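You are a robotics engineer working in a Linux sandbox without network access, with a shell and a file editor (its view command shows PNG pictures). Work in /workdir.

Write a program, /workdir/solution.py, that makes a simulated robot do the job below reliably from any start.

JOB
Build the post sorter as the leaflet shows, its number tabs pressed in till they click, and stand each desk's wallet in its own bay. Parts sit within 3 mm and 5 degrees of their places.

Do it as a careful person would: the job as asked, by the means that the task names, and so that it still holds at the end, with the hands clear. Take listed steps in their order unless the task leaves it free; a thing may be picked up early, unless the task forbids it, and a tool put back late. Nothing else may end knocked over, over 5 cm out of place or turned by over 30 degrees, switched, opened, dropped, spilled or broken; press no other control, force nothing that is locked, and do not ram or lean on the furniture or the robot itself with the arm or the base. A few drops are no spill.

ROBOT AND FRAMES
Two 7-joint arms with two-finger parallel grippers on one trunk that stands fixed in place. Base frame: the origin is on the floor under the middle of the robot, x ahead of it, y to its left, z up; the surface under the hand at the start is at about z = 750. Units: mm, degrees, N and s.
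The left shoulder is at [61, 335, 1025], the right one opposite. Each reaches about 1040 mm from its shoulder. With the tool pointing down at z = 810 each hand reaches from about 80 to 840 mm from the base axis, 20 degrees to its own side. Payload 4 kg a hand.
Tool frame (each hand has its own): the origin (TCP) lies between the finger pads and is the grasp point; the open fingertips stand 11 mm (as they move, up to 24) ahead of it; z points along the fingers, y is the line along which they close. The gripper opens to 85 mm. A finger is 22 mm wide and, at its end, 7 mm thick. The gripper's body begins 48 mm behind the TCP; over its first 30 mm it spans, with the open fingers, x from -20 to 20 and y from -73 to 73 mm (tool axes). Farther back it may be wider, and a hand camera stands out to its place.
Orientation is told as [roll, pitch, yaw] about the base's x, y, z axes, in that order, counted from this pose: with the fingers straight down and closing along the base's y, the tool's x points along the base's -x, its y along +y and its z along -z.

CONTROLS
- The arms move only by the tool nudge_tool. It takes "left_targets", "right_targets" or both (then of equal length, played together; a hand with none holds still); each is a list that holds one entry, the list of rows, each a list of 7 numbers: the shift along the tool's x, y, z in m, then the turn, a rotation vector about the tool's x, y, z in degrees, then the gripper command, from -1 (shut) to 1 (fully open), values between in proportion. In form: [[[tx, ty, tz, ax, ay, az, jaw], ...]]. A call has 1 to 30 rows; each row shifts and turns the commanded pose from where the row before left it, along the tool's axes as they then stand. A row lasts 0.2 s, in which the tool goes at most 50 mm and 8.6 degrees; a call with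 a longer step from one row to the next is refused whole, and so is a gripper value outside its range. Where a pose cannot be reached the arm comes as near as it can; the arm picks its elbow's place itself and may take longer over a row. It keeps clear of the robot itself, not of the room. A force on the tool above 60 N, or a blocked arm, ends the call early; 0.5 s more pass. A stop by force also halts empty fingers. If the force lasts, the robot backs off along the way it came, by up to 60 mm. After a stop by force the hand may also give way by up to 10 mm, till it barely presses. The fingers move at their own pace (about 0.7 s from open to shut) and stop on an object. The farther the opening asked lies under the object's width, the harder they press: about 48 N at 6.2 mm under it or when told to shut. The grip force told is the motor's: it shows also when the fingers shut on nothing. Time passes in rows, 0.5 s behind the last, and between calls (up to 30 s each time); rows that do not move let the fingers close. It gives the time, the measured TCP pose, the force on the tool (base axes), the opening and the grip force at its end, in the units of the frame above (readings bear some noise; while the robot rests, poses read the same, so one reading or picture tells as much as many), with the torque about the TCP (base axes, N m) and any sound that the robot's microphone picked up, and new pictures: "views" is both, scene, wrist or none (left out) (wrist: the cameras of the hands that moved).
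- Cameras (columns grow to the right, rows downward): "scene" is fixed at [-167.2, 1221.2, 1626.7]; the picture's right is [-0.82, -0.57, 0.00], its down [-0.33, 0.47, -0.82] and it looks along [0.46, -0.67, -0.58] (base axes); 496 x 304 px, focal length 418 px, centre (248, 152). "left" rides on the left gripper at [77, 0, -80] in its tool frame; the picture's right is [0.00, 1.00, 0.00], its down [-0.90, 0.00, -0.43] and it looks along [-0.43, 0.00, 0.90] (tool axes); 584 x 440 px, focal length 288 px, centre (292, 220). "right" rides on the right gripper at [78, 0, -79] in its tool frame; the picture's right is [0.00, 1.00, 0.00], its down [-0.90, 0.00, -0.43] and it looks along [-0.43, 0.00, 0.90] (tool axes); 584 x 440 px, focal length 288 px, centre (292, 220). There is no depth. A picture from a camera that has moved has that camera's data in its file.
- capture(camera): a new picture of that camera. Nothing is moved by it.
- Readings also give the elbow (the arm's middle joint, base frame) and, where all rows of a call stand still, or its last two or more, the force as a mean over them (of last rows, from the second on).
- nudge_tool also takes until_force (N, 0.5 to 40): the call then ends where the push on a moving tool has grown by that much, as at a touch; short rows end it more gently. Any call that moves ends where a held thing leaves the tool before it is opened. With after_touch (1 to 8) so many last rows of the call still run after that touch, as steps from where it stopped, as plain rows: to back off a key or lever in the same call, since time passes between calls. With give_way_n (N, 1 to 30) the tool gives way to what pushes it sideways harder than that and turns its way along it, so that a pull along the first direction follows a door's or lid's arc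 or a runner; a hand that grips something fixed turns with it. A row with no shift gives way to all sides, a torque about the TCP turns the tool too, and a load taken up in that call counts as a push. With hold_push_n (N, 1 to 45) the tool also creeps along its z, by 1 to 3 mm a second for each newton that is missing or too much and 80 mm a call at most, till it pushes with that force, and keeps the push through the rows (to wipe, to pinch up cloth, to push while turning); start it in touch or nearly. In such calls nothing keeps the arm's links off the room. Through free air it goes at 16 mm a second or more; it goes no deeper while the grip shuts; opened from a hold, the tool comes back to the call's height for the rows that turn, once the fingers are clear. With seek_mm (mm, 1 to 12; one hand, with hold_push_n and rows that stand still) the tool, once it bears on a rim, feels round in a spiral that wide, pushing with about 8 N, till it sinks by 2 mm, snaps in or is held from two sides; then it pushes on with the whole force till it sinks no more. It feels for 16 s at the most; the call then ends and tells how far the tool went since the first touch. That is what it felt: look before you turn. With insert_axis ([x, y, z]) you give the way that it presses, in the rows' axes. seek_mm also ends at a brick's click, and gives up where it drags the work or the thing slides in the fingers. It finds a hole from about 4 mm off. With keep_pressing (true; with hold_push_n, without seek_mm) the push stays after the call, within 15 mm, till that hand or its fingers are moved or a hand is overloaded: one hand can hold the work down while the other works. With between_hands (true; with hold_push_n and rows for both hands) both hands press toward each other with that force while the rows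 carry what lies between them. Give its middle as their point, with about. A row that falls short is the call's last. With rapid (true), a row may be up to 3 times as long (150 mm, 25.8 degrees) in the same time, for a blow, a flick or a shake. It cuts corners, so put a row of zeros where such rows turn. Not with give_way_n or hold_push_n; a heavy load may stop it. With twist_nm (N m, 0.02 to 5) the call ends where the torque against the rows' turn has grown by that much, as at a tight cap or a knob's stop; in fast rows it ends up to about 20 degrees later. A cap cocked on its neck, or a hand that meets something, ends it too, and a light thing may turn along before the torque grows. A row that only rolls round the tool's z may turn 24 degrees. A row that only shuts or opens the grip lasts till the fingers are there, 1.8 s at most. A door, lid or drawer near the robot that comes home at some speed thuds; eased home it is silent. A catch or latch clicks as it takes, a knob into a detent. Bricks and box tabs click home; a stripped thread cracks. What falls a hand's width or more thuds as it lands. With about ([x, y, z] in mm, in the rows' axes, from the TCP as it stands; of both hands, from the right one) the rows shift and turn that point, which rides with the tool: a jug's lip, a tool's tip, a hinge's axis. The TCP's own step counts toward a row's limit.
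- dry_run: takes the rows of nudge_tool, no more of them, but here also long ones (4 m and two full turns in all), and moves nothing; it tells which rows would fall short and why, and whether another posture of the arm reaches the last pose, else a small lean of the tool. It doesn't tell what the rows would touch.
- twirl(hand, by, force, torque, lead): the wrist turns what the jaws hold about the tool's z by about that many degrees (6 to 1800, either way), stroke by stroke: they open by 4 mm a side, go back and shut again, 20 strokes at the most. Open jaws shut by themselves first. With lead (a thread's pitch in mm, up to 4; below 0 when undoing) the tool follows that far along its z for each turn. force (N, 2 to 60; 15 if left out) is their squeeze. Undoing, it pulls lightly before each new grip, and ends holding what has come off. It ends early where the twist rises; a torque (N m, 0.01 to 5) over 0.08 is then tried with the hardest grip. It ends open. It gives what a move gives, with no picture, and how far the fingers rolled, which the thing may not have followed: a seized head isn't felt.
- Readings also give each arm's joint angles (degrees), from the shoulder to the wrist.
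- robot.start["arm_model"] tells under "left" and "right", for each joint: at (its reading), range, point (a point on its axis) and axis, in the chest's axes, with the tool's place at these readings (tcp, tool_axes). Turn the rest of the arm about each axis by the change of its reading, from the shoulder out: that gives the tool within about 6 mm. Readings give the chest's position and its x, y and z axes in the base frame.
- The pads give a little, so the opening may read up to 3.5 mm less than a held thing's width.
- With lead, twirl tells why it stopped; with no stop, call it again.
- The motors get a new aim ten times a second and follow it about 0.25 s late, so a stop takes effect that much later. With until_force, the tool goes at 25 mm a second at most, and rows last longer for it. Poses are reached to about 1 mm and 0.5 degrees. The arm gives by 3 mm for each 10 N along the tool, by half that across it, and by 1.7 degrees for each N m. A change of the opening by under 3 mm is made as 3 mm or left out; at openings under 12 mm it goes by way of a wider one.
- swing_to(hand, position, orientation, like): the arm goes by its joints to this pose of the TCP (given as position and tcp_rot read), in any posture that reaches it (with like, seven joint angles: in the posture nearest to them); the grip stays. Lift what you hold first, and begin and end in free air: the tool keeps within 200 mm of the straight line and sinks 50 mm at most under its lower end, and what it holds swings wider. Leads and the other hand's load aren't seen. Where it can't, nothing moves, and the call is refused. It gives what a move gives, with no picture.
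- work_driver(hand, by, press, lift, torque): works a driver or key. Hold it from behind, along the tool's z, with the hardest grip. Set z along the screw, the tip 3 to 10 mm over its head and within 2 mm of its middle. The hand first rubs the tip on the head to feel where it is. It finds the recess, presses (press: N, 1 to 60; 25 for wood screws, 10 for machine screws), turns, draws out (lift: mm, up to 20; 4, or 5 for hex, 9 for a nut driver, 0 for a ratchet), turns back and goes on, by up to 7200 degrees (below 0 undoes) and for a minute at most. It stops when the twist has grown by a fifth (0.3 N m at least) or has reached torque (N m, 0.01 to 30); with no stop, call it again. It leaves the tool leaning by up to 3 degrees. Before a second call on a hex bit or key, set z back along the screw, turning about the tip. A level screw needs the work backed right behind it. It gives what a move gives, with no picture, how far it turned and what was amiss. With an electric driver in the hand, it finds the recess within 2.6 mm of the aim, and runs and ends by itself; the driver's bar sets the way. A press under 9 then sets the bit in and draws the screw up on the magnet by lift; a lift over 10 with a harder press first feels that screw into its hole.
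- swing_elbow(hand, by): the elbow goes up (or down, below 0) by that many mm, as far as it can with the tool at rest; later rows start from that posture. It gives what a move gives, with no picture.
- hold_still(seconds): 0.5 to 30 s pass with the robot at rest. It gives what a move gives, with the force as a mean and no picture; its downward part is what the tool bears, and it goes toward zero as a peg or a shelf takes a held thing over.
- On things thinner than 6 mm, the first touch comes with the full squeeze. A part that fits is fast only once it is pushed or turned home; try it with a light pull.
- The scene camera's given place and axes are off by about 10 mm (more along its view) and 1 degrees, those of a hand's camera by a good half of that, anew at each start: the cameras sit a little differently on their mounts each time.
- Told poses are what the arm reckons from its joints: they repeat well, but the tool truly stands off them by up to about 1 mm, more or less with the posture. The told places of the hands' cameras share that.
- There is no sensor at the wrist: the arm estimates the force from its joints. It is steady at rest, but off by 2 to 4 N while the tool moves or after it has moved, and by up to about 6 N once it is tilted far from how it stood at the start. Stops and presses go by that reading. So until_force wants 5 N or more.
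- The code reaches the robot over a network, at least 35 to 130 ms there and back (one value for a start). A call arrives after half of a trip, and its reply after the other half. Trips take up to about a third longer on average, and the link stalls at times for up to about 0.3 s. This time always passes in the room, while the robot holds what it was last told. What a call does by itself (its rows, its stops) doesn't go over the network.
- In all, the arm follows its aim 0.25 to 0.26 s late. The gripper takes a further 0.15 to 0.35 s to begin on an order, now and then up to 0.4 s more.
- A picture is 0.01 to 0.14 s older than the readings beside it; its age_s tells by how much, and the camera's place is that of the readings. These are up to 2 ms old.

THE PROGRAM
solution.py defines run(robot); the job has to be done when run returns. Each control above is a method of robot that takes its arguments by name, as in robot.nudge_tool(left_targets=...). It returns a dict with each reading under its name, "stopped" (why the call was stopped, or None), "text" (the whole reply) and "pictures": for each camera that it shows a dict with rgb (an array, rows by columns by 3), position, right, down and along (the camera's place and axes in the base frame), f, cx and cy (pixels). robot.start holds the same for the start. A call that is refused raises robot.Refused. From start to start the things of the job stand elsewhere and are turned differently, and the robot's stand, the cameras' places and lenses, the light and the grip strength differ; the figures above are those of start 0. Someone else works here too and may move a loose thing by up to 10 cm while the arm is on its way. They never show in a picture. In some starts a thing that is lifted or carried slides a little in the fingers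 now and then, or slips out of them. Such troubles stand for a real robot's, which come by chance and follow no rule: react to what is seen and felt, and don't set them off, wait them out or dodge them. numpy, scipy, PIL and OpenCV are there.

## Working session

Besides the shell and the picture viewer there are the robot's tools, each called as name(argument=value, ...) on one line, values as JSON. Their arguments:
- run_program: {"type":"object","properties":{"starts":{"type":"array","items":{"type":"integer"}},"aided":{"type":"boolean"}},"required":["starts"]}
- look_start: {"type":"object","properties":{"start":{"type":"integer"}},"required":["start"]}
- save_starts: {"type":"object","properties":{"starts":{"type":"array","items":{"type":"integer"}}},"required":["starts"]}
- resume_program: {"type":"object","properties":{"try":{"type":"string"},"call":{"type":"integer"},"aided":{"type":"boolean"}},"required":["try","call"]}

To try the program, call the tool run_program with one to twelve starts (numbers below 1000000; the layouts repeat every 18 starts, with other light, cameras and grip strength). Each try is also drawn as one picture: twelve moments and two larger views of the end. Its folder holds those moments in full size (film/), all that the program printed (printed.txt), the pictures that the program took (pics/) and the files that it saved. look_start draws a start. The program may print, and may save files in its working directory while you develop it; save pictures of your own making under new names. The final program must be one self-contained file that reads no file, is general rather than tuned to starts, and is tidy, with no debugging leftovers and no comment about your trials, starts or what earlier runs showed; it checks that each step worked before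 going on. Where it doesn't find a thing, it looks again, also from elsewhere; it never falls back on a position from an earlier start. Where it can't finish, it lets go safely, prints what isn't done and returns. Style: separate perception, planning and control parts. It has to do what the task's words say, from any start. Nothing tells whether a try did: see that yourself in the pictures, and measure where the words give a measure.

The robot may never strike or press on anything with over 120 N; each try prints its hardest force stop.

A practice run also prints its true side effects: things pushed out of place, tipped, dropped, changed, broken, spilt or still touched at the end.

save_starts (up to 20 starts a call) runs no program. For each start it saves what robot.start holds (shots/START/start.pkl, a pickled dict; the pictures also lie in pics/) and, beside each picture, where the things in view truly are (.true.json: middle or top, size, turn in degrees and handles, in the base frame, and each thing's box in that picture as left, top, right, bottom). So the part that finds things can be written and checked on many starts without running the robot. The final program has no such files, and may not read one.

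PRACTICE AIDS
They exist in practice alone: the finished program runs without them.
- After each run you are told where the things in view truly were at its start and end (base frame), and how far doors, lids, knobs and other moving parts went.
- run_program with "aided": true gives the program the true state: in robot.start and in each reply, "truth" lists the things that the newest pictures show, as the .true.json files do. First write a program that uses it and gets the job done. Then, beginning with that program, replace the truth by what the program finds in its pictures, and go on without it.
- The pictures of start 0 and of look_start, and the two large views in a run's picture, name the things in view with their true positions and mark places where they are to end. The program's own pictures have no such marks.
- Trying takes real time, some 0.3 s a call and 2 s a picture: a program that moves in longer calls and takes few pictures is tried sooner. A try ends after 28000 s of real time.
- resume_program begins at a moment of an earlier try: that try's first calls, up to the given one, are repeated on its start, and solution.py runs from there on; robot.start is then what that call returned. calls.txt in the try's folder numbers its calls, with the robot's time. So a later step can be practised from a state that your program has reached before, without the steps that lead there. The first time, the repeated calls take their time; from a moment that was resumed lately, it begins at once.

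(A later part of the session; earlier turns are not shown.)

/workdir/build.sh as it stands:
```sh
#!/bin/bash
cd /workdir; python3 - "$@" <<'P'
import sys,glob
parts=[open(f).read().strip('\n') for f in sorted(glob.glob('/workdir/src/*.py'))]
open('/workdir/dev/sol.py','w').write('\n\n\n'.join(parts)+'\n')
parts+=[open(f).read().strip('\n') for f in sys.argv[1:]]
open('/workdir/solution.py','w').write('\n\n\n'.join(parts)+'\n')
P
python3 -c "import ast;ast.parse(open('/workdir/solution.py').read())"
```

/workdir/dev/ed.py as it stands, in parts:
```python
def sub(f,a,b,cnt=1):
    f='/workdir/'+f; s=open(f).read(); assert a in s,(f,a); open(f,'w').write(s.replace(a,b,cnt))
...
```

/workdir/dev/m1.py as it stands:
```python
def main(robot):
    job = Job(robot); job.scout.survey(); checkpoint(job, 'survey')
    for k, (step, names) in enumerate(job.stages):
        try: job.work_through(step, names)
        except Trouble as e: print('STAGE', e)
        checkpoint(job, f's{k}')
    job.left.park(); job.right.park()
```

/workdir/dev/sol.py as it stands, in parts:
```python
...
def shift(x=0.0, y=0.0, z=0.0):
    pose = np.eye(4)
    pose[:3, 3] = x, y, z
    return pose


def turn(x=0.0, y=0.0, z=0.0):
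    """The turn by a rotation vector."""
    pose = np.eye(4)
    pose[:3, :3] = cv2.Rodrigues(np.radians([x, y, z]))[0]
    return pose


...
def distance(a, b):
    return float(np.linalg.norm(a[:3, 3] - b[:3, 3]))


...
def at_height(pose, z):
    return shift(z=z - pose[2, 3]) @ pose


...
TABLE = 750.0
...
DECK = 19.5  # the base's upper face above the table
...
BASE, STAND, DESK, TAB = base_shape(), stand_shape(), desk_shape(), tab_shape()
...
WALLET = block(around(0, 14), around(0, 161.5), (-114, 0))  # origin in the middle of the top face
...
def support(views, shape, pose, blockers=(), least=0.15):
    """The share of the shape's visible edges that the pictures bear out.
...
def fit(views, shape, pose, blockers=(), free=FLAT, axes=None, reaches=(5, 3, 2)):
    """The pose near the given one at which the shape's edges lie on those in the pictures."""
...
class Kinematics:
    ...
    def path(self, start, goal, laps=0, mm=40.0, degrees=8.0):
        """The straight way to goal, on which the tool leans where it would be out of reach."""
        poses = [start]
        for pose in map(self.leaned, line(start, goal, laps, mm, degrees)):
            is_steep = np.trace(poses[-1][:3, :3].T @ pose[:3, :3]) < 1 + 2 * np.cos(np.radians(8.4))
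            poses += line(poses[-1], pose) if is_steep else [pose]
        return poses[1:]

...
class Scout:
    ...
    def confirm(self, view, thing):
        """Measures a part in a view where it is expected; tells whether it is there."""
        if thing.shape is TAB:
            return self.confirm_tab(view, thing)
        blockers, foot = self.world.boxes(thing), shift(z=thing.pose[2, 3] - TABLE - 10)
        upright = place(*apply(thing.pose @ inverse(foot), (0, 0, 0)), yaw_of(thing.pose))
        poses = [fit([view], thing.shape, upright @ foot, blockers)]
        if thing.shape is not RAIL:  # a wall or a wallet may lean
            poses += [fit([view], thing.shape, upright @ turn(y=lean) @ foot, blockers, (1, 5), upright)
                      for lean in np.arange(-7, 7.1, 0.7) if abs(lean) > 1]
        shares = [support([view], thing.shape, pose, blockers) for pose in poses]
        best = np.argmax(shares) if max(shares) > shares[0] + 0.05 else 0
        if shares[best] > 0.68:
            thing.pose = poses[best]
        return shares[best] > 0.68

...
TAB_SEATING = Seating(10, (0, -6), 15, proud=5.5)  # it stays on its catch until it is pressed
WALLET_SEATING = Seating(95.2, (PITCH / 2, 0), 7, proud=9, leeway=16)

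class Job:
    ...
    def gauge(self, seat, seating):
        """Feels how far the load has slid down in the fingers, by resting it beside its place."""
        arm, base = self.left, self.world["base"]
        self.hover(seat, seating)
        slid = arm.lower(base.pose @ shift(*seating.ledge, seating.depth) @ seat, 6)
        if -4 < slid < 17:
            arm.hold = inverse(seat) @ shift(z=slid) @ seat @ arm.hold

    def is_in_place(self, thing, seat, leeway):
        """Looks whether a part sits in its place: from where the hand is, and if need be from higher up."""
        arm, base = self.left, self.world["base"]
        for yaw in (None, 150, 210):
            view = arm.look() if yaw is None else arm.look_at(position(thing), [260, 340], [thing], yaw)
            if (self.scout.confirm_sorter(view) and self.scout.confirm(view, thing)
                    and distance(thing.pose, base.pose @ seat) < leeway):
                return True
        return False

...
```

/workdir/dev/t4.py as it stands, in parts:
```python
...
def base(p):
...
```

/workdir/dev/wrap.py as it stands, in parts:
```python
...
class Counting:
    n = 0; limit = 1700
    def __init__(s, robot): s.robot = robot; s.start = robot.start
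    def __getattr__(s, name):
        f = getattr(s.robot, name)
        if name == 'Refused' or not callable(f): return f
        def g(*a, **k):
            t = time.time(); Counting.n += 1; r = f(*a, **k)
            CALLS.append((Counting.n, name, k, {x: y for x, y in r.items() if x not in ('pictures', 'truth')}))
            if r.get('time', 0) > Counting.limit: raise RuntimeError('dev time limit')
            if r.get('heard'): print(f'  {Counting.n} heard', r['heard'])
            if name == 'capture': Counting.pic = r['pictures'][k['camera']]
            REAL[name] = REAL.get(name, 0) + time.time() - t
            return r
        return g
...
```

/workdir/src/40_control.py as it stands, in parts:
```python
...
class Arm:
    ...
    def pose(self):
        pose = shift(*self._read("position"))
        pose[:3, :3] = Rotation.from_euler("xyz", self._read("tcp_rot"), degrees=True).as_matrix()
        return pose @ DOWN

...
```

View /workdir/runs/021_start21/film.png

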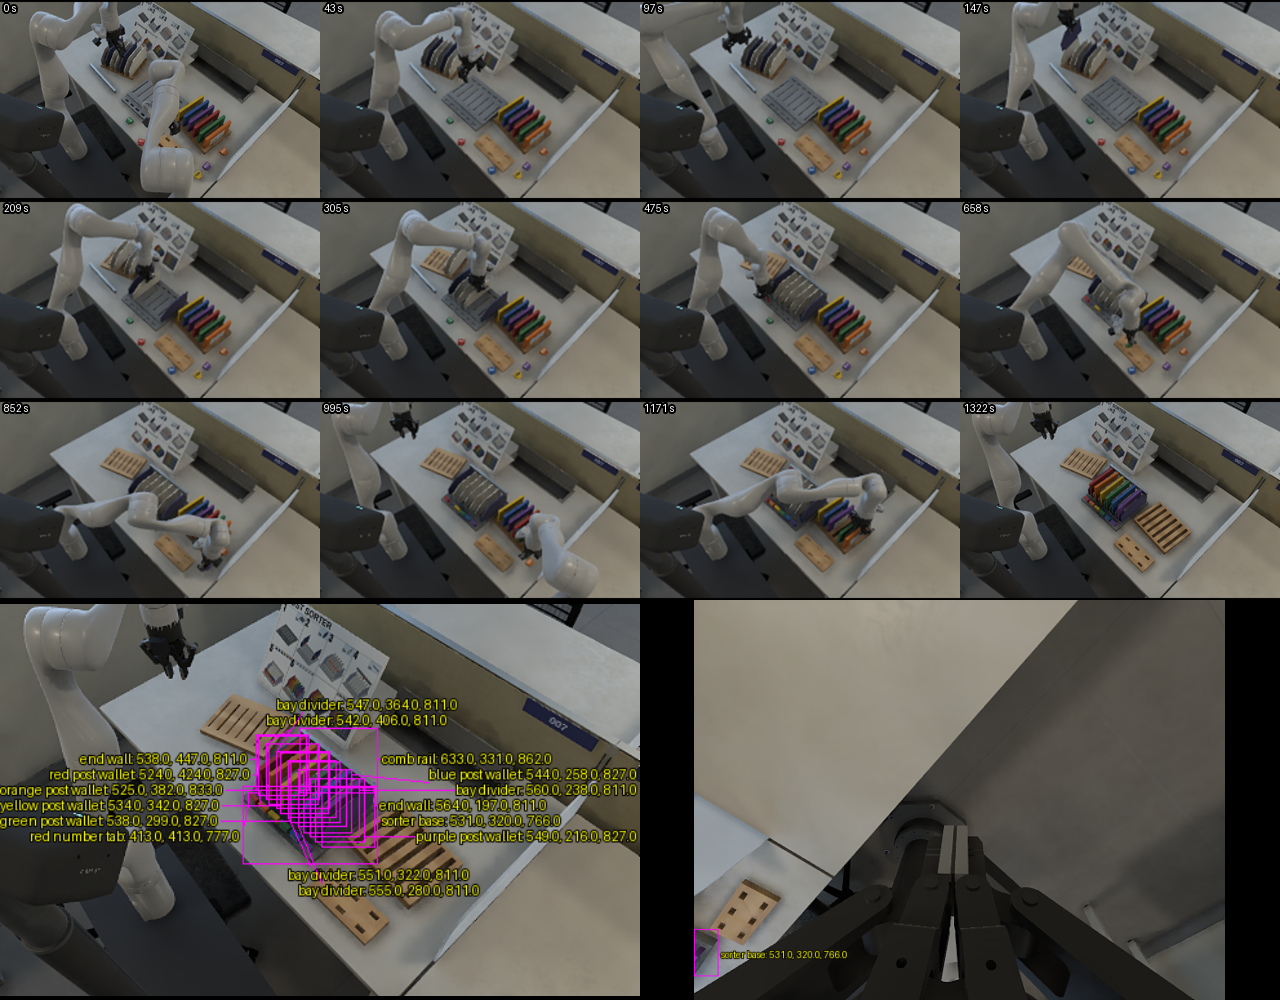

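```bash
cd /workdir && PYTHONPATH=dev python dev/r.py 021_start21 2 1.3 "orange wallet" 655 662 667 670 && echo ok
```

```text
Traceback (most recent call last):
  File "/workdir/dev/r.py", line 1, in <module>
    from t import *
  File "/workdir/dev/t.py", line 3, in <module>
    from sol import *
  File "/workdir/dev/sol.py", line 13, in <module>
    import cv2
ModuleNotFoundError: No module named 'cv2'
```

View /workdir/v/a.png

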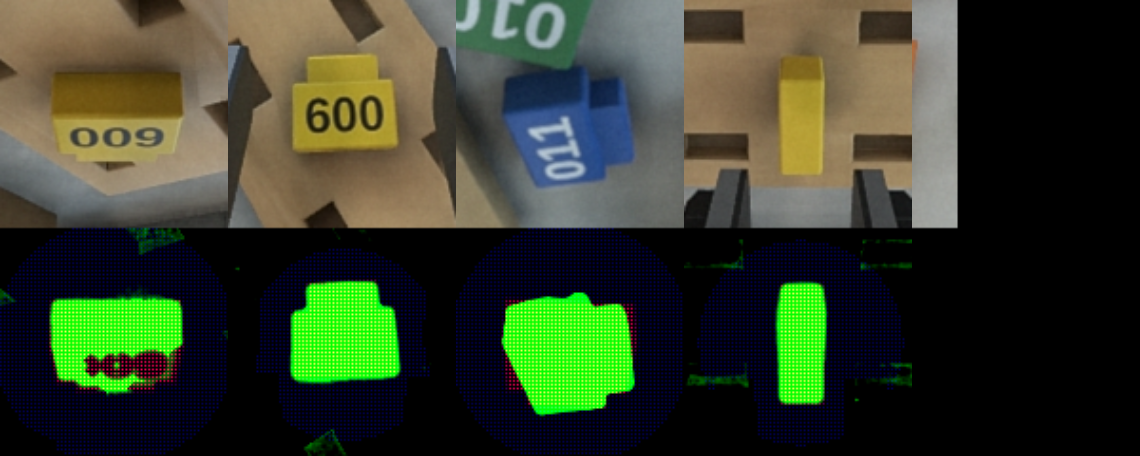

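```bash
cd /workdir && cat src/20_perception.py
```

```text
# ======================================================================================
# Perception: pictures, and shapes matched to their edges
# ======================================================================================

FLAT = (0, 1, 5)  # the ways in which a thing on the table can move: along x and y, about z


def sample(image, pixels):
    pixels = pixels.astype(np.float32)
    return cv2.remap(image, pixels[..., 0], pixels[..., 1], cv2.INTER_LINEAR,
                     borderMode=cv2.BORDER_REPLICATE)


class View:
    """A picture from the hand's camera."""

    def __init__(self, picture, tool, width, mount, grey):
        self.rgb = cv2.GaussianBlur(picture["rgb"].astype(np.float32), (0, 0), 0.6)
        self.focal = picture["f"]
        self.centre = np.array([picture["cx"], picture["cy"]]) - 0.5
        self.told = shift(*picture["position"])
        axes = np.stack([picture["right"], picture["down"], picture["along"]], 1)
        self.told[:3, :3] = Rotation.from_matrix(axes).as_matrix()
        self.mount, self.grey = mount, grey
        self.tool = tool
        self.fingers = [box.grown(1.5) for box in moved(fingers(width), tool)]
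        slopes = np.linalg.norm(np.diff(self.rgb[:230], axis=1), axis=2) / np.sqrt(3)
        self.faint = max(1.2, 2.0 * float(np.percentile(slopes, 40)))  # weaker edges are grain

    @property
    def camera(self):
        return self.told @ self.mount

    @property
    def eye(self):
        return self.camera[:3, 3]

    def project(self, points, camera=None):
        local = apply(inverse(self.camera if camera is None else camera), points)
        return local[..., :2] / np.maximum(local[..., 2:], 1) * self.focal + self.centre

    def on_level(self, pixels, z):
        """Where the pixels' rays meet the height z."""
        flat = (np.asarray(pixels, float) - self.centre) / self.focal
        rays = np.concatenate([flat, np.ones_like(flat[..., :1])], -1) @ self.camera[:3, :3].T
        return self.eye + rays * (z - self.eye[2]) / np.minimum(rays[..., 2:], -0.05)

    def in_frame(self, pixels, border=4):
        size = np.array(self.rgb.shape[1::-1])
        return ((pixels > border) & (pixels < size - 1 - border)).all(-1)

    def shows(self, points, boxes=()):
        """Which points are in the picture and behind neither the fingers nor the boxes."""
        seen, eye = self.in_frame(self.project(points)), self.eye
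        for box in [*self.fingers, *boxes]:
            seen[seen] = ~box.hides(eye, points[seen])
        return seen

    def colour_at(self, points):
        return np.median(sample(self.rgb, self.project(points)[None])[0], axis=0)


def drawn_edges(view, points, tangents):
    """Where edge samples lie in a view, and the ways along and across them."""
    pixels = view.project(points)
    along = view.project(points + 0.1 * tangents) - pixels
    along /= np.linalg.norm(along, axis=1, keepdims=True) + 1e-9
    return pixels, along, np.stack([-along[:, 1], along[:, 0]], 1)


def find_edges(view, points, tangents, signs, reach):
    """Searches across each edge sample: the pixels found, the ways across, and which were found."""
    pixels, along, across = drawn_edges(view, points, tangents)
    steps = np.arange(-reach - 7, reach + 7.01, 0.5)
    grid = pixels[:, None] + across[:, None] * steps[:, None]
    profile = sum(sample(view.rgb, grid + k * along[:, None]) for k in (-1.5, 0, 1.5)) / 3
    slope = profile[:, 2:] - profile[:, :-2]
    slope = (slope - np.median(slope, axis=1, keepdims=True))[:, 12:-12]  # less that of soft shadows
    steps = steps[14:-14]
    strength = np.where(signs[:, None] == 0, np.linalg.norm(slope, axis=2) / np.sqrt(3),
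                        slope.mean(2) * signs[:, None])
    before, middle, after = strength[:, :-2], strength[:, 1:-1], strength[:, 2:]
    peaks = (middle >= before) & (middle > after) & (middle > view.faint)
    nearness = np.exp(-(steps / reach) ** 2)
    best = np.argmax(peaks * nearness * np.sqrt(np.abs(middle)), axis=1)
    rows = np.arange(len(points))
    before, middle, after = before[rows, best], middle[rows, best], after[rows, best]
    offset = steps[best] + 0.25 * (before - after) / np.minimum(before - 2 * middle + after, -1e-6)
    return pixels + across * offset[:, None], across, peaks[rows, best]


def visible(view, shape, pose, blockers):
    """The numbers of the shape's edge samples that ought to show in the view."""
    own = [box.grown(-0.3) for box in moved(shape.boxes, pose)]
    return np.flatnonzero(view.shows(apply(pose, shape.points), [*own, *blockers]))


def edge_matches(view, shape, pose, chosen, reach):
    """Of the chosen edge samples those that are found in the view: numbers, pixels, ways across."""
    if not len(chosen):
        return chosen, np.zeros((0, 2)), np.zeros((0, 2))
    points, tangents = apply(pose, shape.points[chosen]), shape.tangents[chosen] @ pose[:3, :3].T
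    pixels, across, found = find_edges(view, points, tangents, shape.signs[chosen], reach)
    return chosen[found], pixels[found], across[found]


def misses(view, shape, match, pose, camera=None):
    numbers, pixels, across = match
    return ((view.project(apply(pose, shape.points[numbers]), camera) - pixels) * across).sum(1)


def support(views, shape, pose, blockers=(), least=0.15):
    """The share of the shape's visible edges that the pictures bear out.

    It drops where less than the share least of all its edges can be seen.
    """
    good = total = 0
    for view in views:
        chosen = visible(view, shape, pose, blockers)
        match = edge_matches(view, shape, pose, chosen, 2)
        good += shape.weights[match[0]] @ (np.abs(misses(view, shape, match, pose)) < 1)
        total += shape.weights[chosen].sum()
    return good / max(total, least * shape.weights.sum())


def variations(pose, free, axes=None):
    """A function from values to poses near pose.

    free tells which of the three shifts and three turns, along the axes given, the values are.
    """
    pivot = np.eye(4) if axes is None else axes.copy()
    pivot[:3, 3] = pose[:3, 3]
    rest = inverse(pivot) @ pose

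    def posed(values):
        step = np.zeros(6)
        step[list(free)] = values
        return pivot @ nudge(step) @ rest

    return posed


def fit(views, shape, pose, blockers=(), free=FLAT, axes=None, reaches=(5, 3, 2)):
    """The pose near the given one at which the shape's edges lie on those in the pictures."""
    chosen = [visible(view, shape, pose, blockers) for view in views]
    for reach in reaches:
        posed = variations(pose, free, axes)
        matches = [edge_matches(view, shape, pose, numbers, reach) for view, numbers in zip(views, chosen)]

        def errors(values):
            trial = posed(values)
            return np.concatenate([0.1 * values, *(misses(view, shape, match, trial)
                                                   for view, match in zip(views, matches))])

        pose = posed(least_squares(errors, np.zeros(len(free)), loss="cauchy",
                                   f_scale=max(0.4, reach / 4), max_nfev=8, ftol=1e-3).x)
    return pose


def calibrate(views, base):
    """Finds how the camera sits on the hand from several views of the base, and moves both to fit.

    Returns the views that bore the result out.
    """
    mount = views[0].mount
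    found = [(view, *locate([view], BASE, base.pose, 30, 4, free=(0, 1, 2, 5))) for view in views]
    base.pose = at_height(base.pose, TABLE)
    for _ in range(4):
        used = [(view, edge_matches(view, BASE, pose, visible(view, BASE, pose, ()), 2))
                for view, pose, share in found if share > 0.8]
        posed = variations(base.pose, FLAT)

        def errors(values):
            pose, trial = posed(values[6:]), mount @ nudge(values[:6])
            usual = step_of(trial) / (2, 2, 2, 0.2, 0.2, 0.2)
            return np.concatenate([usual, *(misses(view, BASE, match, pose, view.told @ trial)
                                            for view, match in used)])

        values = least_squares(errors, np.zeros(9), loss="soft_l1", f_scale=0.5, x_scale="jac").x
        base.pose = posed(values[6:])
        mount[:] = mount @ nudge(values[:6])
        poses = [fit([view], BASE, base.pose) for view in views]
        found = [(view, pose, support([view], BASE, pose)) for view, pose in zip(views, poses)]
    return [view for view, pose, share in found if share > 0.8 and distance(pose, base.pose) < 2]


def locate(views, shape, guess, reach, turning, blockers=(), free=FLAT):
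    """The best pose of a level shape within reach and turning of a guess, and its support."""
    yaws = yaw_of(guess) + np.arange(-turning, turning + 0.1, 2.0)
    poses = [fit(views, shape, pose, blockers, free)
             for pose in search(views[0], shape, guess[2, 3], guess[:2, 3], reach, yaws)]
    return max(((pose, support(views, shape, pose, blockers)) for pose in poses), key=lambda pair: pair[1])


def search(view, shape, z, middle, reach, yaws, count=3, cell=2.5):
    """The likeliest level poses of a shape with its origin at height z, within reach of middle."""
    usable = np.abs(shape.tangents[:, 2]) < 0.7
    for box in shape.boxes:
        usable &= box.gap_to(shape.points + (0, 0, 1)) > 0.3
    crosswise = np.abs(shape.tangents[:, 0]) > 0.7
    groups = np.flatnonzero(usable & crosswise), np.flatnonzero(usable & ~crosswise)
    chosen = np.concatenate([group[np.linspace(0, len(group) - 1, min(80, 3 * len(group))).astype(int)]
                             for group in groups])
    points, signs = shape.points[chosen], shape.signs[chosen]
    heights = np.round((points[:, 2] - points[:, 2].max()) / 8) * 8 + points[:, 2].max()
    facing = np.degrees(np.arctan2(-shape.tangents[chosen, 0], shape.tangents[chosen, 1]))
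    rim = int(np.linalg.norm(points[:, :2], axis=1).max() / cell) + 2
    inner = int(reach / cell)
    axis = np.arange(-inner - rim, inner + rim + 1) * cell
    x, y = np.meshgrid(middle[0] + axis, middle[1] + axis, indexing="ij")
    maps = {height: edge_maps(view, np.stack([x, y, np.full_like(x, z + height)], -1))
            for height in set(heights)}
    size = 2 * inner + 1
    best, best_yaw = np.zeros((size, size), np.uint16), np.zeros((size, size))
    for yaw in yaws:
        corners = np.round(apply(turn(z=yaw), points)[:, :2] / cell).astype(int) + rim
        ways = np.round((facing + yaw) / 22.5).astype(int) % 16
        total = np.zeros((size, size), np.uint16)
        for (i, j), way, height, sign in zip(corners, ways, heights, signs):
            total += maps[height][way if sign else 16 + way % 8][i:i + size, j:j + size]
        best_yaw[total > best] = yaw
        best = np.maximum(best, total)
    poses = []
    for _ in range(count):
        i, j = np.unravel_index(best.argmax(), best.shape)
        poses.append(place(x[i + rim, 0], y[0, j + rim], z, best_yaw[i, j]))
        best[max(i - 3, 0):i + 4, max(j - 3, 0):j + 4] = 0
    return poses


def edge_maps(view, grid):
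    """For a level grid of points: how clearly the picture brightens along each of 16 ways,
    and then how clearly it changes at all along each of 8."""
    pixels = view.project(grid)
    image = sample(view.rgb, pixels)
    dx, dy = (cv2.Sobel(image, cv2.CV_32F, *order) / 8 for order in ((0, 1), (1, 0)))
    dx, dy = (slope - cv2.medianBlur(slope, 5) for slope in (dx, dy))  # less that of soft shadows
    x, y, xx, xy, yy = (one @ np.full(3, 1 / 3, np.float32) for one in (dx, dy, dx * dx, dx * dy, dy * dy))
    size = np.sqrt(xx + yy) + 1e-6
    clear = np.clip(size / view.faint - 0.5, 0, 1.5) / 1.5 * view.in_frame(pixels)
    ways = np.float32([(np.cos(angle), np.sin(angle)) for angle in np.arange(16) * np.pi / 8])
    shares = [np.maximum(c * x + s * y, 0) / size for c, s in ways]
    shares += [np.sqrt(np.abs(c * c * xx + 2 * c * s * xy + s * s * yy)) / size for c, s in ways[:8]]
    maps = [cv2.GaussianBlur(np.float32(255 * clear * share ** 6), (0, 0), 0.7) for share in shares]
    return [one.astype(np.uint16) for one in maps]


def discover(views, shape, z, turning, blockers=(), allowed=lambda pose: True, free=FLAT):
    """Searches all that the views show for a level shape: its likely poses, the likeliest first.

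    turning is half of the range of yaws in which the shape looks different.
    """
    found = []
    for view in views:
        middle = view.on_level(view.centre * (1, 0.65), z)[:2]
        reach = 0.65 * (view.eye[2] - z)
        for pose in search(view, shape, z, middle, reach, np.arange(-turning, turning, 2.0), count=4):
            pose = fit([view], shape, pose, blockers, free)
            if allowed(pose):
                found.append((support([view], shape, pose, blockers, least=0.45), pose))
    poses = []
    for _, pose in sorted(found, key=lambda pair: -pair[0]):
        if all(distance(pose, other) > 25 for other in poses):
            poses.append(pose)
    return poses
```

```bash
cd /workdir && echo $PYTHONPATH; python dev/r.py 021_start21 2 1.2 "orange wallet" 655 662 667 670 && echo ok
```

```text
ok
```

View /workdir/v/a.png

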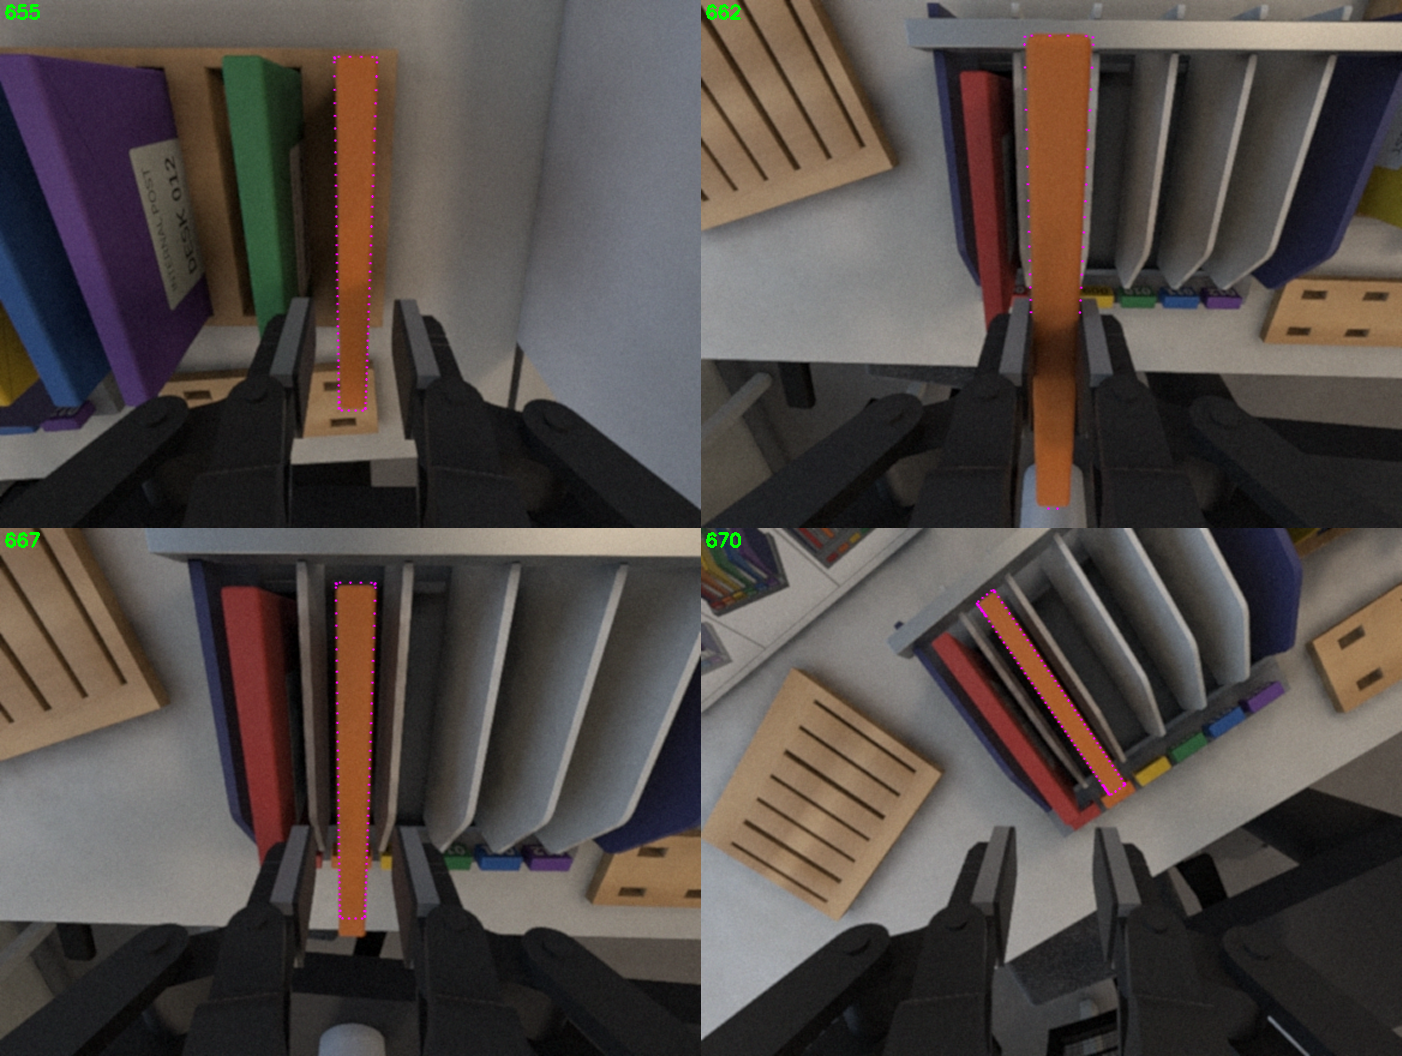

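```bash
cd /workdir && cat dev/holds.py; for s in 19 20 21 23; do echo "== $s"; grep -E "lower|seek" runs/021_start$s/trace.txt | awk '{printf "%s:%s%s ", $1, substr($2,1,1), $4}'; echo; done; sed -n 17,60p runs/021_start21/trace.txt | cut -c1-150 | grep -v confirm_sorter
```

```text
from r import *
import re
for tag in sys.argv[1:]:
    d,LOG,C=runlog(tag); C={c[0]:c for c in C}; T=open(d+'/trace.txt').read().split('\n'); out=[]
    for l in T:
        m=re.match(r'  (\d+) take (.*) (left|right) tilt',l)
        if not m: continue
        n0=int(m[1]); h=m[3]; n=n0; t0=C[n0][3]['time']; p0=np.array(C[n0][3][h+'_position']); way=0; last=p0
        while n+1 in C:
            n+=1; r=C[n][3]
            if C[n][1]=='capture': continue
            p=np.array(r[h+'_position']); way+=np.linalg.norm(p-last); last=p
            lost='left the tool' in (r['stopped'] or '')
            if lost or r[h+'_finger_force']<8: break
        s=f"{m[2].replace(' ','')[:4]}{m[2][-3:]}:{r['time']-t0:.0f}s"
        if lost:
            rows=np.array(C[n][2][h+'_targets'][0]); s+=f" LOST(call {n} {r['stopped'][11:17]}/{len(rows)} dz={p[2]-p0[2]:.0f} z={p[2]:.0f} dxy={np.linalg.norm((p-p0)[:2]):.0f} {[C[k][3].get('heard') for k in (n,n+1) if k in C]})"
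        out.append(s)
    print(tag,' '.join(out))
== 19
77:l0.5 95:l0.4 114:l0.2 131:l0.1 149:l0.1 166:l0.3 184:l0.1 209:l0.1 227:l-0.6 242:l8.7 243:s2.8 278:l0.6 292:l8.2 293:s3.3 318:l0.1 333:l1.7 348:l2.8 379:l0.0 395:l1.6 412:l-0.0 427:l2.9 463:l0.1 479:l-0.4 493:l3.1 522:l0.6 539:l0.5 555:l0.6 571:l0.6 587:l0.1 602:l0.6 
== 20
77:l0.1 95:l0.4 114:l0.2 131:l0.0 148:l0.3 165:l0.3 183:l0.2 207:l-0.1 252:l0.1 266:l-1.4 282:l2.9 306:l0.0 320:l-1.6 336:l8.7 337:s1.5 355:l0.0 367:l0.5 382:l4.6 415:l-0.2 427:l0.2 443:l2.6 467:l0.2 487:l-0.1 503:l1.8 530:l0.4 548:l3.1 577:l0.5 596:l0.4 614:l0.7 631:l0.3 647:l0.4 663:l0.2 
== 21
78:l0.3 96:l0.3 114:l7.6 116:s6.9 121:l7.7 126:l-0.8 142:l0.4 160:l3.9 162:s2.7 167:l3.1 172:l11.7 173:s-0.5 188:l0.2 205:l0.3 229:l8.1 230:s-0.0 246:l0.5 262:l11.7 263:s6.2 268:l3.6 273:l8.3 274:s2.3 314:l0.4 329:l2.8 362:l-0.1 373:l0.3 389:l5.4 407:l-0.1 419:l0.0 442:l-0.1 455:l1.0 471:l4.6 495:l0.0 511:l0.0 527:l3.1 582:l0.0 598:l0.1 627:l1.9 646:l10.7 648:s8.5 663:l8.9 681:l0.6 697:l0.4 713:l0.5 730:l0.5 
== 23
78:l-0.0 96:l0.3 114:l0.2 132:l-0.0 149:l0.2 167:l3.5 168:s3.2 173:l3.1 178:l0.0 194:l0.0 219:l0.4 235:l-0.1 246:l0.3 263:l8.7 264:s2.6 296:l-0.6 312:l2.8 337:l0.3 355:l2.9 386:l-0.2 398:l0.9 414:l3.0 438:l0.1 452:l-1.3 468:l8.3 469:s3.1 499:l-0.2 511:l-0.6 526:l2.6 553:l0.3 569:l0.3 584:l0.1 601:l0.5 616:l0.4 632:l7.4 
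== checkpoint s0 call 99 t=184.9
  106 confirm divider 1 True [0.2, 0.3, 0.0, 0.0, 0.0, 0.0] sup 0.95
  108 take divider 1 left tilt 0 w 4.1/4.0 cost 0 off [0.1, -0.0, 0.7, -0.0, -0.0, -0.0] t=199
  114 lower above 7.6 err [-0.2, -0.8, 7.6, 0.7, -0.0, -0.1] F [-0.4, 0.8, 1.3] 
  116 seek above 6.9 err [-1.9, -1.8, 6.9, 1.1, -0.6, -0.2] F [4.3, -2.9, 3.7]  t=17.8
  121 lower above 7.7 err [0.1, 0.9, 7.7, -0.2, 0.9, -0.0] F [-0.3, 1.6, 0.4] 
  126 lower above -0.8 err [0.2, -0.6, -0.8, 0.1, 0.6, -0.1] F [-2.1, -0.6, 9.9] 
  130 confirm divider 1 True [-0.1, -0.2, 0.0, 0.0, 0.0, -0.0] sup 0.87
  133 confirm divider 2 True [0.3, 0.5, 0.0, 0.0, 0.0, -0.0] sup 0.89
  135 take divider 2 left tilt 1 w 4.1/4.0 cost 0 off [-0.4, 0.0, -0.3, 0.0, -0.4, 0.0] t=251
  142 lower above 0.4 err [0.5, -0.3, 0.4, -0.1, 0.6, -0.1] F [-1.8, -0.6, 9.2] 
  146 confirm divider 2 True [-0.0, -0.9, 0.0, 0.0, 0.0, -0.1] sup 0.97
  151 confirm divider 3 True [-0.4, 0.4, 0.0, 0.0, 0.0, -0.1] sup 0.91
  153 take divider 3 left tilt 1 w 4.1/4.0 cost 0 off [-0.2, -0.0, 0.0, 0.0, -0.4, 0.0] t=277
  160 lower above 3.9 err [0.3, -0.4, 3.9, 0.0, 0.3, -0.2] F [-1.4, -1.1, 1.6] 
  162 seek above 2.7 err [3.1, 0.5, 2.7, -1.0, 1.6, 0.6] F [1.0, 1.1, 1.8]  t=17.8
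  167 lower above 3.1 err [-0.6, 0.4, 3.1, -0.5, 0.3, 1.0] F [0.3, 1.1, -1.2] 
  172 lower above 11.7 err [0.2, 0.1, 11.7, -0.3, 0.1, 0.4] F [-1.5, 2.2, 0.8] 
  173 seek above -0.5 err [-1.2, 0.5, -0.5, -0.6, -0.9, -0.1] F [-1.5, 1.3, 0.2]  t=3.9
  177 confirm divider 3 True [0.1, -0.1, 0.0, 0.0, 0.0, -0.0] sup 0.74
  180 confirm divider 4 True [-0.9, 0.5, 0.0, 0.0, 0.0, -0.1] sup 0.84
  182 take divider 4 left tilt 0 w 4.1/4.0 cost 0 off [0.8, -0.0, -0.1, -0.0, -0.1, -0.0] t=332
  188 lower above 0.2 err [0.4, 0.1, 0.2, 0.3, 0.0, 0.0] F [-3.6, 1.1, 12.5] 
  192 confirm divider 4 True [0.1, -0.2, 0.0, 0.0, 0.0, -0.0] sup 0.83
  197 confirm divider 5 True [-0.8, 0.4, 0.0, 0.0, 0.0, -0.1] sup 0.89
  199 take divider 5 left tilt 0 w 4.1/4.0 cost 0 off [-0.8, -0.0, -0.1, -0.0, 0.1, 0.0] t=357
  205 lower above 0.3 err [0.6, 0.1, 0.3, 0.2, 0.1, 0.2] F [-4.2, 2.1, 7.8] 
  209 confirm divider 5 True [0.2, 0.0, 0.0, 0.0, 0.0, -0.0] sup 0.91
== checkpoint s1 call 208 t=371.2
  220 confirm rail True [0.4, 0.1, 0.0, 0.0, 0.0, -0.0] sup 0.95
```

```bash
cd /workdir && cat src/22_tabs.py src/30_kinematics.py
```

```text
# ======================================================================================
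# Perception: colours, and tabs matched to their outlines
# ======================================================================================

PAINTS = {"red": (4, 0.66), "orange": (23, 0.75), "yellow": (44, 0.74), "green": (127, 0.41),
          "blue": (217, 0.6), "purple": (274, 0.45), "navy": (237, 0.42), "wood": (32, 0.45),
          "grey": (0, 0.0)}  # hue and saturation, where the base counts as grey

# The ways in which a tab can rest: its turn, the height of its origin, the range of distinct yaws.
RESTS = {"lying": (turn(x=90), 7.0, 360), "upright": (np.eye(4), 20.5, 180),
         "on its side": (turn(y=90), 17.0, 360), "on its head": (turn(x=180), 10.5, 180)}


def paint_distances(rgb, grey, sheen=0.0):
    """How far the colours in an array lie from each of the paints, which sheen may pale by that share."""
    hsv = cv2.cvtColor(np.float32((rgb + 1) / grey).reshape(1, -1, 3), cv2.COLOR_RGB2HSV)
    tints = (hsv[..., 1] * np.exp(1j * np.radians(hsv[..., 0]))).reshape(rgb.shape[:-1])
    distances = {}
    for name, (hue, saturation) in PAINTS.items():
        turned = tints * np.exp(-1j * np.radians(hue))
        palest = saturation * (1 - sheen * (0.3 if name in ("orange", "yellow", "wood") else 1))
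        distances[name] = np.abs(turned - np.clip(turned.real, palest, saturation))
    return distances


def top_paint(view, pose):
    """How far the colour of a plate's or wallet's top edge lies from each of the paints."""
    return paint_distances(view.colour_at(apply(pose, [(0, y, 0) for y in range(-30, 71, 10)])), view.grey)


def paint_map(view, name):
    """How surely each pixel shows that paint, from 0 to 1; print on it counts as paint."""
    distances = paint_distances(view.rgb, view.grey, sheen=0.3)
    lead = np.min([d for other, d in distances.items() if other not in (name, "navy")], axis=0) - distances[name]
    sure = np.clip(0.5 + lead / 0.25, 0, 1) * np.clip(view.rgb.max(2) / (0.1 * view.grey.mean()) - 1, 0, 1)
    solid = ndimage.binary_fill_holes(ndimage.binary_closing(sure > 0.35, iterations=2))
    return np.maximum(sure, ndimage.binary_erosion(solid))


def covered(view, pixels, boxes):
    """At which pixels one of the boxes shows."""
    ends, hit = view.on_level(pixels, TABLE - 50), np.zeros(len(pixels), bool)
    for box in boxes:
        hit[~hit] = box.hides(view.eye, ends[~hit])
    return hit


def coloured_patches(view, paint, blockers):
    """The middle pixels of the patches of paint that are about as large as a tab."""
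    rows, columns = np.nonzero(paint > 0.5)
    free = ~covered(view, np.c_[columns, rows], [*view.fingers, *(box.grown(3) for box in blockers)])
    mask = np.zeros(paint.shape, np.uint8)
    mask[rows[free], columns[free]] = 1
    _, _, stats, middles = cv2.connectedComponentsWithStats(ndimage.binary_opening(mask).astype(np.uint8))
    depths = (view.on_level(middles, TABLE + 15) - view.eye) @ view.camera[:3, 2]
    areas = stats[:, cv2.CC_STAT_AREA] * (depths / view.focal) ** 2
    return middles[1:][(areas[1:] > 150) & (areas[1:] < 2200)]


class Patch:
    """The part of a paint map round a point, to which a tab's outline can be matched."""

    def __init__(self, view, paint, point, world, sunk=False):
        self.view = view
        self.others = [box for thing in world.things.values() if thing.shape is not TAB for box in thing.boxes]
        self.boxes = TAB.boxes[:1] if sunk else TAB.boxes  # in a hole only the head shows
        radius = 34 * view.focal / np.linalg.norm(point - view.eye)
        steps = np.arange(-int(radius), radius, 1 + radius // 45)
        offsets = np.stack(np.meshgrid(steps, steps), -1).reshape(-1, 2)
        pixels = np.round(view.project(point)) + offsets[np.hypot(*offsets.T) < radius]
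        pixels = pixels[view.in_frame(pixels, 0)]
        self.pixels = pixels[~covered(view, pixels, [*view.fingers, *hiders(world)])]
        self.paint = paint[self.pixels[:, 1].astype(int), self.pixels[:, 0].astype(int)]

    def outline(self, pose):
        """How much of each pixel a tab with that pose would cover."""
        outside = []
        for box in self.boxes:
            corners = self.view.project(apply(pose @ box.pose, box.half * CORNERS))
            hull = corners[cv2.convexHull(corners.astype(np.float32), returnPoints=False)[:, 0]]
            sides = np.roll(hull, -1, axis=0) - hull
            normals = sides[:, ::-1] * (1, -1) / (np.linalg.norm(sides, axis=1, keepdims=True) + 1e-9)
            outside.append((self.pixels @ normals.T - (hull * normals).sum(1)).max(1))
        return 0.5 - 0.5 * np.tanh(np.min(outside, axis=0) + 0.2)

    def overlap(self, pose):
        outline = self.outline(pose)
        return np.minimum(outline, self.paint).sum() / max(np.maximum(outline, self.paint).sum(), 50)

    def match(self, pose, free=FLAT):
        """The tab's pose near the given one that fits paint and edges best, and how well, from 0 to 1."""
        posed = variations(pose, free)

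        def errors(values):
            return np.r_[self.outline(posed(values)) - self.paint, 0.02 * values]

        pose = posed(least_squares(errors, np.zeros(len(free)), max_nfev=20, ftol=1e-4).x)
        pose = fit([self.view], TAB, pose, self.others, free, reaches=(3, 2))
        return pose, (self.overlap(pose) + support([self.view], TAB, pose, self.others)) / 2

    def matches_on(self, floor):
        """Matches for a tab that rests in any way at the height floor."""
        middle = np.average(self.pixels, axis=0, weights=self.paint + 1e-9)
        for rest, (turned, height, span) in RESTS.items():
            guesses = []
            for yaw in range(0, span, 15):
                pose = place(*self.view.on_level(middle, floor + height), yaw) @ turned
                drawn = np.average(self.pixels, axis=0, weights=self.outline(pose) + 1e-9)
                pose[:3, 3] = self.view.on_level(2 * middle - drawn, floor + height)
                guesses.append(pose)
            for guess in sorted(guesses, key=self.overlap)[-3 if rest == "lying" else -1:]:
                pose, score = self.match(guess)
                yield pose, score - (0 if rest in ("lying", "upright") else 0.05)


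def floor_under(point, world):
    """The height of what a tab would rest on there."""
    tops = [TABLE + top for name, top in (("stand", STAND_TOP), ("base", DECK))
            if world[name].boxes[0].gap_to([*point[:2], TABLE + 5]) < 0]
    return max([TABLE, *tops])


def hiders(world):
    """The boxes of the things that may hide a tab or bear its colours."""
    return [box for thing in world.things.values() if thing.shape not in (TAB, STAND, BASE)
            for box in thing.boxes]


def spot_tab(view, desk, world):
    """The best match for a desk's tab anywhere in a view: its pose, and how good it is."""
    paint, matches = paint_map(view, desk), [(None, 0.0)]
    holes = [world["stand"].pose @ shift(x, y, STAND_TOP + 10.5) for x, y in STAND_HOLES]
    holes.append(world["base"].pose @ SOCKETS[desk])
    for pixel in coloured_patches(view, paint, hiders(world))[:3]:
        point = view.on_level(pixel, TABLE + 15)
        for floor in {floor_under(point + 15 * corner, world) for corner in CORNERS}:
            matches += [(pose, score - 0.2 * (floor != floor_under(pose[:3, 3], world)))
                        for pose, score in Patch(view, paint, point, world).matches_on(floor)]
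        for hole in holes:
            if np.linalg.norm(view.on_level(pixel, hole[2, 3])[:2] - hole[:2, 3]) < 10:
                pose, score = Patch(view, paint, point, world, sunk=True).match(hole)
                matches.append((pose, score + (0.03 if distance(pose, hole) < 2.5 else -0.2)))
    return max(matches, key=lambda match: match[1])
# ======================================================================================
# Planning: the arm's joints and the tool's paths
# ======================================================================================

REACH = 720.0  # from the shoulder to the wrist, with the elbow still a little bent
PARKED = np.array([-44, 18, 0, 75, 0, 87, 0])  # joint angles: high up, at the arm's own side


def line(start, goal, laps=0, mm=40.0, degrees=8.0):
    """Poses along the straight way, the yaw going round by so many extra laps."""
    yaws = [yaw_of(pose @ DOWN) for pose in (start, goal)]
    leans = [step_of(turn(z=-yaw) @ pose @ DOWN)[3:] for yaw, pose in zip(yaws, (start, goal))]
    swing = wrap(yaws[1] - yaws[0]) + 360 * laps
    turning = abs(swing) + np.linalg.norm(leans[1] - leans[0])
    count = int(np.ceil(max(distance(start, goal) / mm, turning / degrees, 1e-6)))
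    shares = np.arange(1, count + 1) / count
    if count > 3:  # start and end gently
        speeds = np.r_[0.35, 0.7, np.ones(count - 2), 0.7, 0.35]
        shares = np.cumsum(speeds) / speeds.sum()
    return [place(*(start[:3, 3] + s * (goal[:3, 3] - start[:3, 3])), yaws[0] + s * swing)
            @ turn(*(leans[0] + s * (leans[1] - leans[0]))) @ DOWN for s in shares]


class Kinematics:
    """Foretells how the joints will move along a path of the tool."""

    def __init__(self, start, side):
        model = start["arm_model"][side]
        chest = shift(*start["chest position"])
        self.rest = np.array(model["at"], float)
        self.limits = np.array(model["range"], float)
        self.limits[:4] = (-125, 125), (-40, 110), (-120, 120), (15, self.limits[3, 1])  # elbow up and bent
        self.limits[5, 0] = 5  # the wrist bent too
        self.points = apply(chest, model["point"])
        self.axes = np.array(model["axis"], float)
        self.tool = chest @ shift(*model["tcp"])
        self.tool[:3, :3] = Rotation.from_matrix(np.array(model["tool_axes"]).T).as_matrix()
        self.shoulder = self.points[1]
        self.wrist = apply(inverse(self.tool), self.points[5])

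    def within_reach(self, pose):
        return 245 < np.linalg.norm(apply(pose, self.wrist) - self.shoulder) < REACH

    def leaned(self, pose):
        """The pose, leaned toward the shoulder as far as the arm's length asks."""
        for _ in range(4):
            tip, wrist = pose[:3, 3], apply(pose, self.wrist)
            span = np.linalg.norm(wrist - self.shoulder)
            if span < REACH + 0.1:
                break
            axis = np.cross(wrist - tip, self.shoulder - wrist) / span
            pose = shift(*tip) @ turn(*np.degrees((span - REACH) * axis / (axis @ axis))) @ shift(*-tip) @ pose
        return pose

    def path(self, start, goal, laps=0, mm=40.0, degrees=8.0):
        """The straight way to goal, on which the tool leans where it would be out of reach."""
        poses = [start]
        for pose in map(self.leaned, line(start, goal, laps, mm, degrees)):
            is_steep = np.trace(poses[-1][:3, :3].T @ pose[:3, :3]) < 1 + 2 * np.cos(np.radians(8.4))
            poses += line(poses[-1], pose) if is_steep else [pose]
        return poses[1:]

    def forward(self, joints):
        """The tool's pose and its Jacobian (m and rad per rad)."""
        pose, points, axes = np.eye(4), [], []
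        for point, axis, angle in zip(self.points, self.axes, joints - self.rest):
            points.append(apply(pose, point))
            axes.append(pose[:3, :3] @ axis)
            hinge = turn(*(axis * angle))
            hinge[:3, 3] = point - hinge[:3, :3] @ point
            pose = pose @ hinge
        pose = pose @ self.tool
        levers = (pose[:3, 3] - np.array(points)) / 1000
        return pose, np.c_[np.cross(axes, levers), axes].T

    def spare(self, joints):
        """How far each joint is from its limits, in degrees; the last needs only half the room."""
        return np.minimum(joints - self.limits[:, 0], self.limits[:, 1] - joints) * (1, 1, 1, 1, 1, 1, 2)

    def follow(self, joints, path):
        """The joints at the path's end, and the least room to a limit that they approach on the way."""
        joints, room, at_first = np.array(joints, float), np.inf, self.spare(joints)
        for goal in path:
            for _ in range(8):
                pose, jacobian = self.forward(joints)
                spin = cv2.Rodrigues(goal[:3, :3] @ pose[:3, :3].T)[0].ravel()
                miss = np.r_[(goal[:3, 3] - pose[:3, 3]) / 1000, spin]
                if np.abs(miss).max() < 0.002:
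                    break
                damped = jacobian @ jacobian.T + 1e-4 * np.eye(6)
                joints += np.degrees(jacobian.T @ np.linalg.solve(damped, miss))
            else:
                return joints, -np.inf
            spare = self.spare(joints)
            room = np.min(spare, initial=room, where=spare < at_first - 1)
        return joints, room

    def parked(self):
        return Posture(self, PARKED, self.forward(PARKED)[0])

    def best_laps(self, joints, start, goal):
        """The way round to goal that leaves the joints the most room: laps, end joints, room."""
        best = None
        for laps in (0, -1, 1):
            path = self.path(start, goal, laps)
            if laps and len(path) > 56:
                continue
            end, room = self.follow(joints, path[1::2] + path[-1:])
            worth = min(room, 15) - 2 * abs(laps)
            if best is None or worth > best[0]:
                best = worth, laps, end, room
            if worth >= 13:
                break
        return best[1:]


@dataclass
class Posture:
    kinematics: Kinematics
    joints: np.ndarray
    tool: np.ndarray
```

```bash
cd /workdir && cat dev/ed.py && cat > /tmp/e1.py <<'EOF'
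import sys; sys.path.insert(0,'/workdir/dev')
from ed import *
sub('45_scout', '''        shares = [support([view], thing.shape, pose, blockers) for pose in poses]
''', '''        if thing.shape is WALLET and thing.carrier.shape is BASE:  # or rest with one end on the lip or a stop
            level = at_height(upright @ foot, TABLE + DECK + 114)
            poses[0] = fit([view], WALLET, level, blockers)
            poses += [fit([view], WALLET, level @ shift(0, 0, 5.7) @ turn(x=tip), blockers) for tip in (-4.3, 4.3)]
        shares = [support([view], thing.shape, pose, blockers) for pose in poses]
''')
sub('50_job', '''                    and distance(thing.pose, base.pose @ seat) < leeway):
                return True
''', '''                    and distance(thing.pose, base.pose @ seat) < leeway):
                return thing.pose[2, 3] < (base.pose @ seat)[2, 3] + 3
''')
sub('50_job', "7, proud=9, leeway=16)", "7, proud=22, leeway=16)")
sub('50_job', "seating.depth) @ seat, 6)", "seating.depth) @ seat, 12)")
EOF
python /tmp/e1.py && ./build.sh dev/wrap.py dev/m1.py && sed -i 's/limit = 1700/limit = 1900/' dev/wrap.py && ./build.sh dev/wrap.py dev/m1.py; sed -n 1,30p dev/t30.py
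```

```text
def sub(f,a,b,cnt=1):
    f='/workdir/'+f; s=open(f).read(); assert a in s,(f,a); open(f,'w').write(s.replace(a,b,cnt))
def cut(f,a,b,new=''):
    f='/workdir/'+f; s=open(f).read(); i=s.index(a); j=s.index(b,i) if b else len(s); open(f,'w').write(s[:i]+new+s[j:])
from r import *
def world_of(v):
    w=World()
    for k,(s,p) in v.things.items(): w.add(k,s,p)
    return w
if __name__=='__main__':
  ims=[]; cache={}
  for a in sys.argv[1:]:
    tag,n,desk=a.split(':'); n=int(n)
    if tag not in cache: cache[tag]=runlog(tag)
    d,LOG,C=cache[tag]; L={e['n']:e for e in LOG}
    v=view_of(d,L[n]); w=world_of(v); tab=w[desk+' tab']; pm=paint_map(v,desk)
    sunk = is_upright(tab.pose) and position(tab)[2] < floor_under(position(tab), w) + 15
    patch=Patch(v,pm,position(tab),w,sunk); pose,sc=patch.match(tab.pose); sp,ss=spot_tab(v,desk,w)
    u=v.project(position(tab)).astype(int); hsv=cv2.cvtColor(np.float32((v.rgb+1)/v.grey),cv2.COLOR_RGB2HSV)
    print(n,desk,position(tab).round(1),'up',tab.pose[2,2].round(2),'score',round(sc,2),'ov',round(patch.overlap(pose),2),round(distance(pose,tab.pose),1),'hsv',hsv[min(u[1],439),min(u[0],583)].round(2),hsv[min(u[1]-45,439),min(u[0],583)].round(2),'spot',round(ss,2),sp is not None and step_of(inverse(tab.pose)@sp).round())
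    m=np.zeros(pm.shape+(3,),np.uint8); m[...,1]=pm*255; px=patch.pixels.astype(int); m[px[:,1],px[:,0],2]=patch.outline(pose)*255; m[px[:,1],px[:,0],0]=90
    both=[np.pad(x,((200,200),(200,200),(0,0)))[u[1]+140:u[1]+260,u[0]+140:u[0]+260] for x in(v.raw[...,::-1],m)]
    ims.append(cv2.resize(np.vstack(both),None,fx=1.9,fy=1.9))
  show(ims,min(len(ims),7))Traceback (most recent call last):
  File "/tmp/e1.py", line 3, in <module>
    sub('45_scout', '''        shares = [support([view], thing.shape, pose, blockers) for pose in poses]
    ~~~^^^^^^^^^^^^^^^^^^^^^^^^^^^^^^^^^^^^^^^^^^^^^^^^^^^^^^^^^^^^^^^^^^^^^^^^^^^^^^^^^^^^^^^^^^^^^^^^^
    ''', '''        if thing.shape is WALLET and thing.carrier.shape is BASE:  # or rest with one end on the lip or a stop
    ^^^^^^^^^^^^^^^^^^^^^^^^^^^^^^^^^^^^^^^^^^^^^^^^^^^^^^^^^^^^^^^^^^^^^^^^^^^^^^^^^^^^^^^^^^^^^^^^^^^^^^^^^^^^^^^^^^^^^^
    ...<3 lines>...
            shares = [support([view], thing.shape, pose, blockers) for pose in poses]
            ^^^^^^^^^^^^^^^^^^^^^^^^^^^^^^^^^^^^^^^^^^^^^^^^^^^^^^^^^^^^^^^^^^^^^^^^^
    ''')
    ^^^^
  File "/workdir/dev/ed.py", line 2, in sub
    f='/workdir/'+f; s=open(f).read(); assert a in s,(f,a); open(f,'w').write(s.replace(a,b,cnt))
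                       ~~~~^^^
FileNotFoundError: [Errno 2] No such file or directory: '/workdir/45_scout'
```

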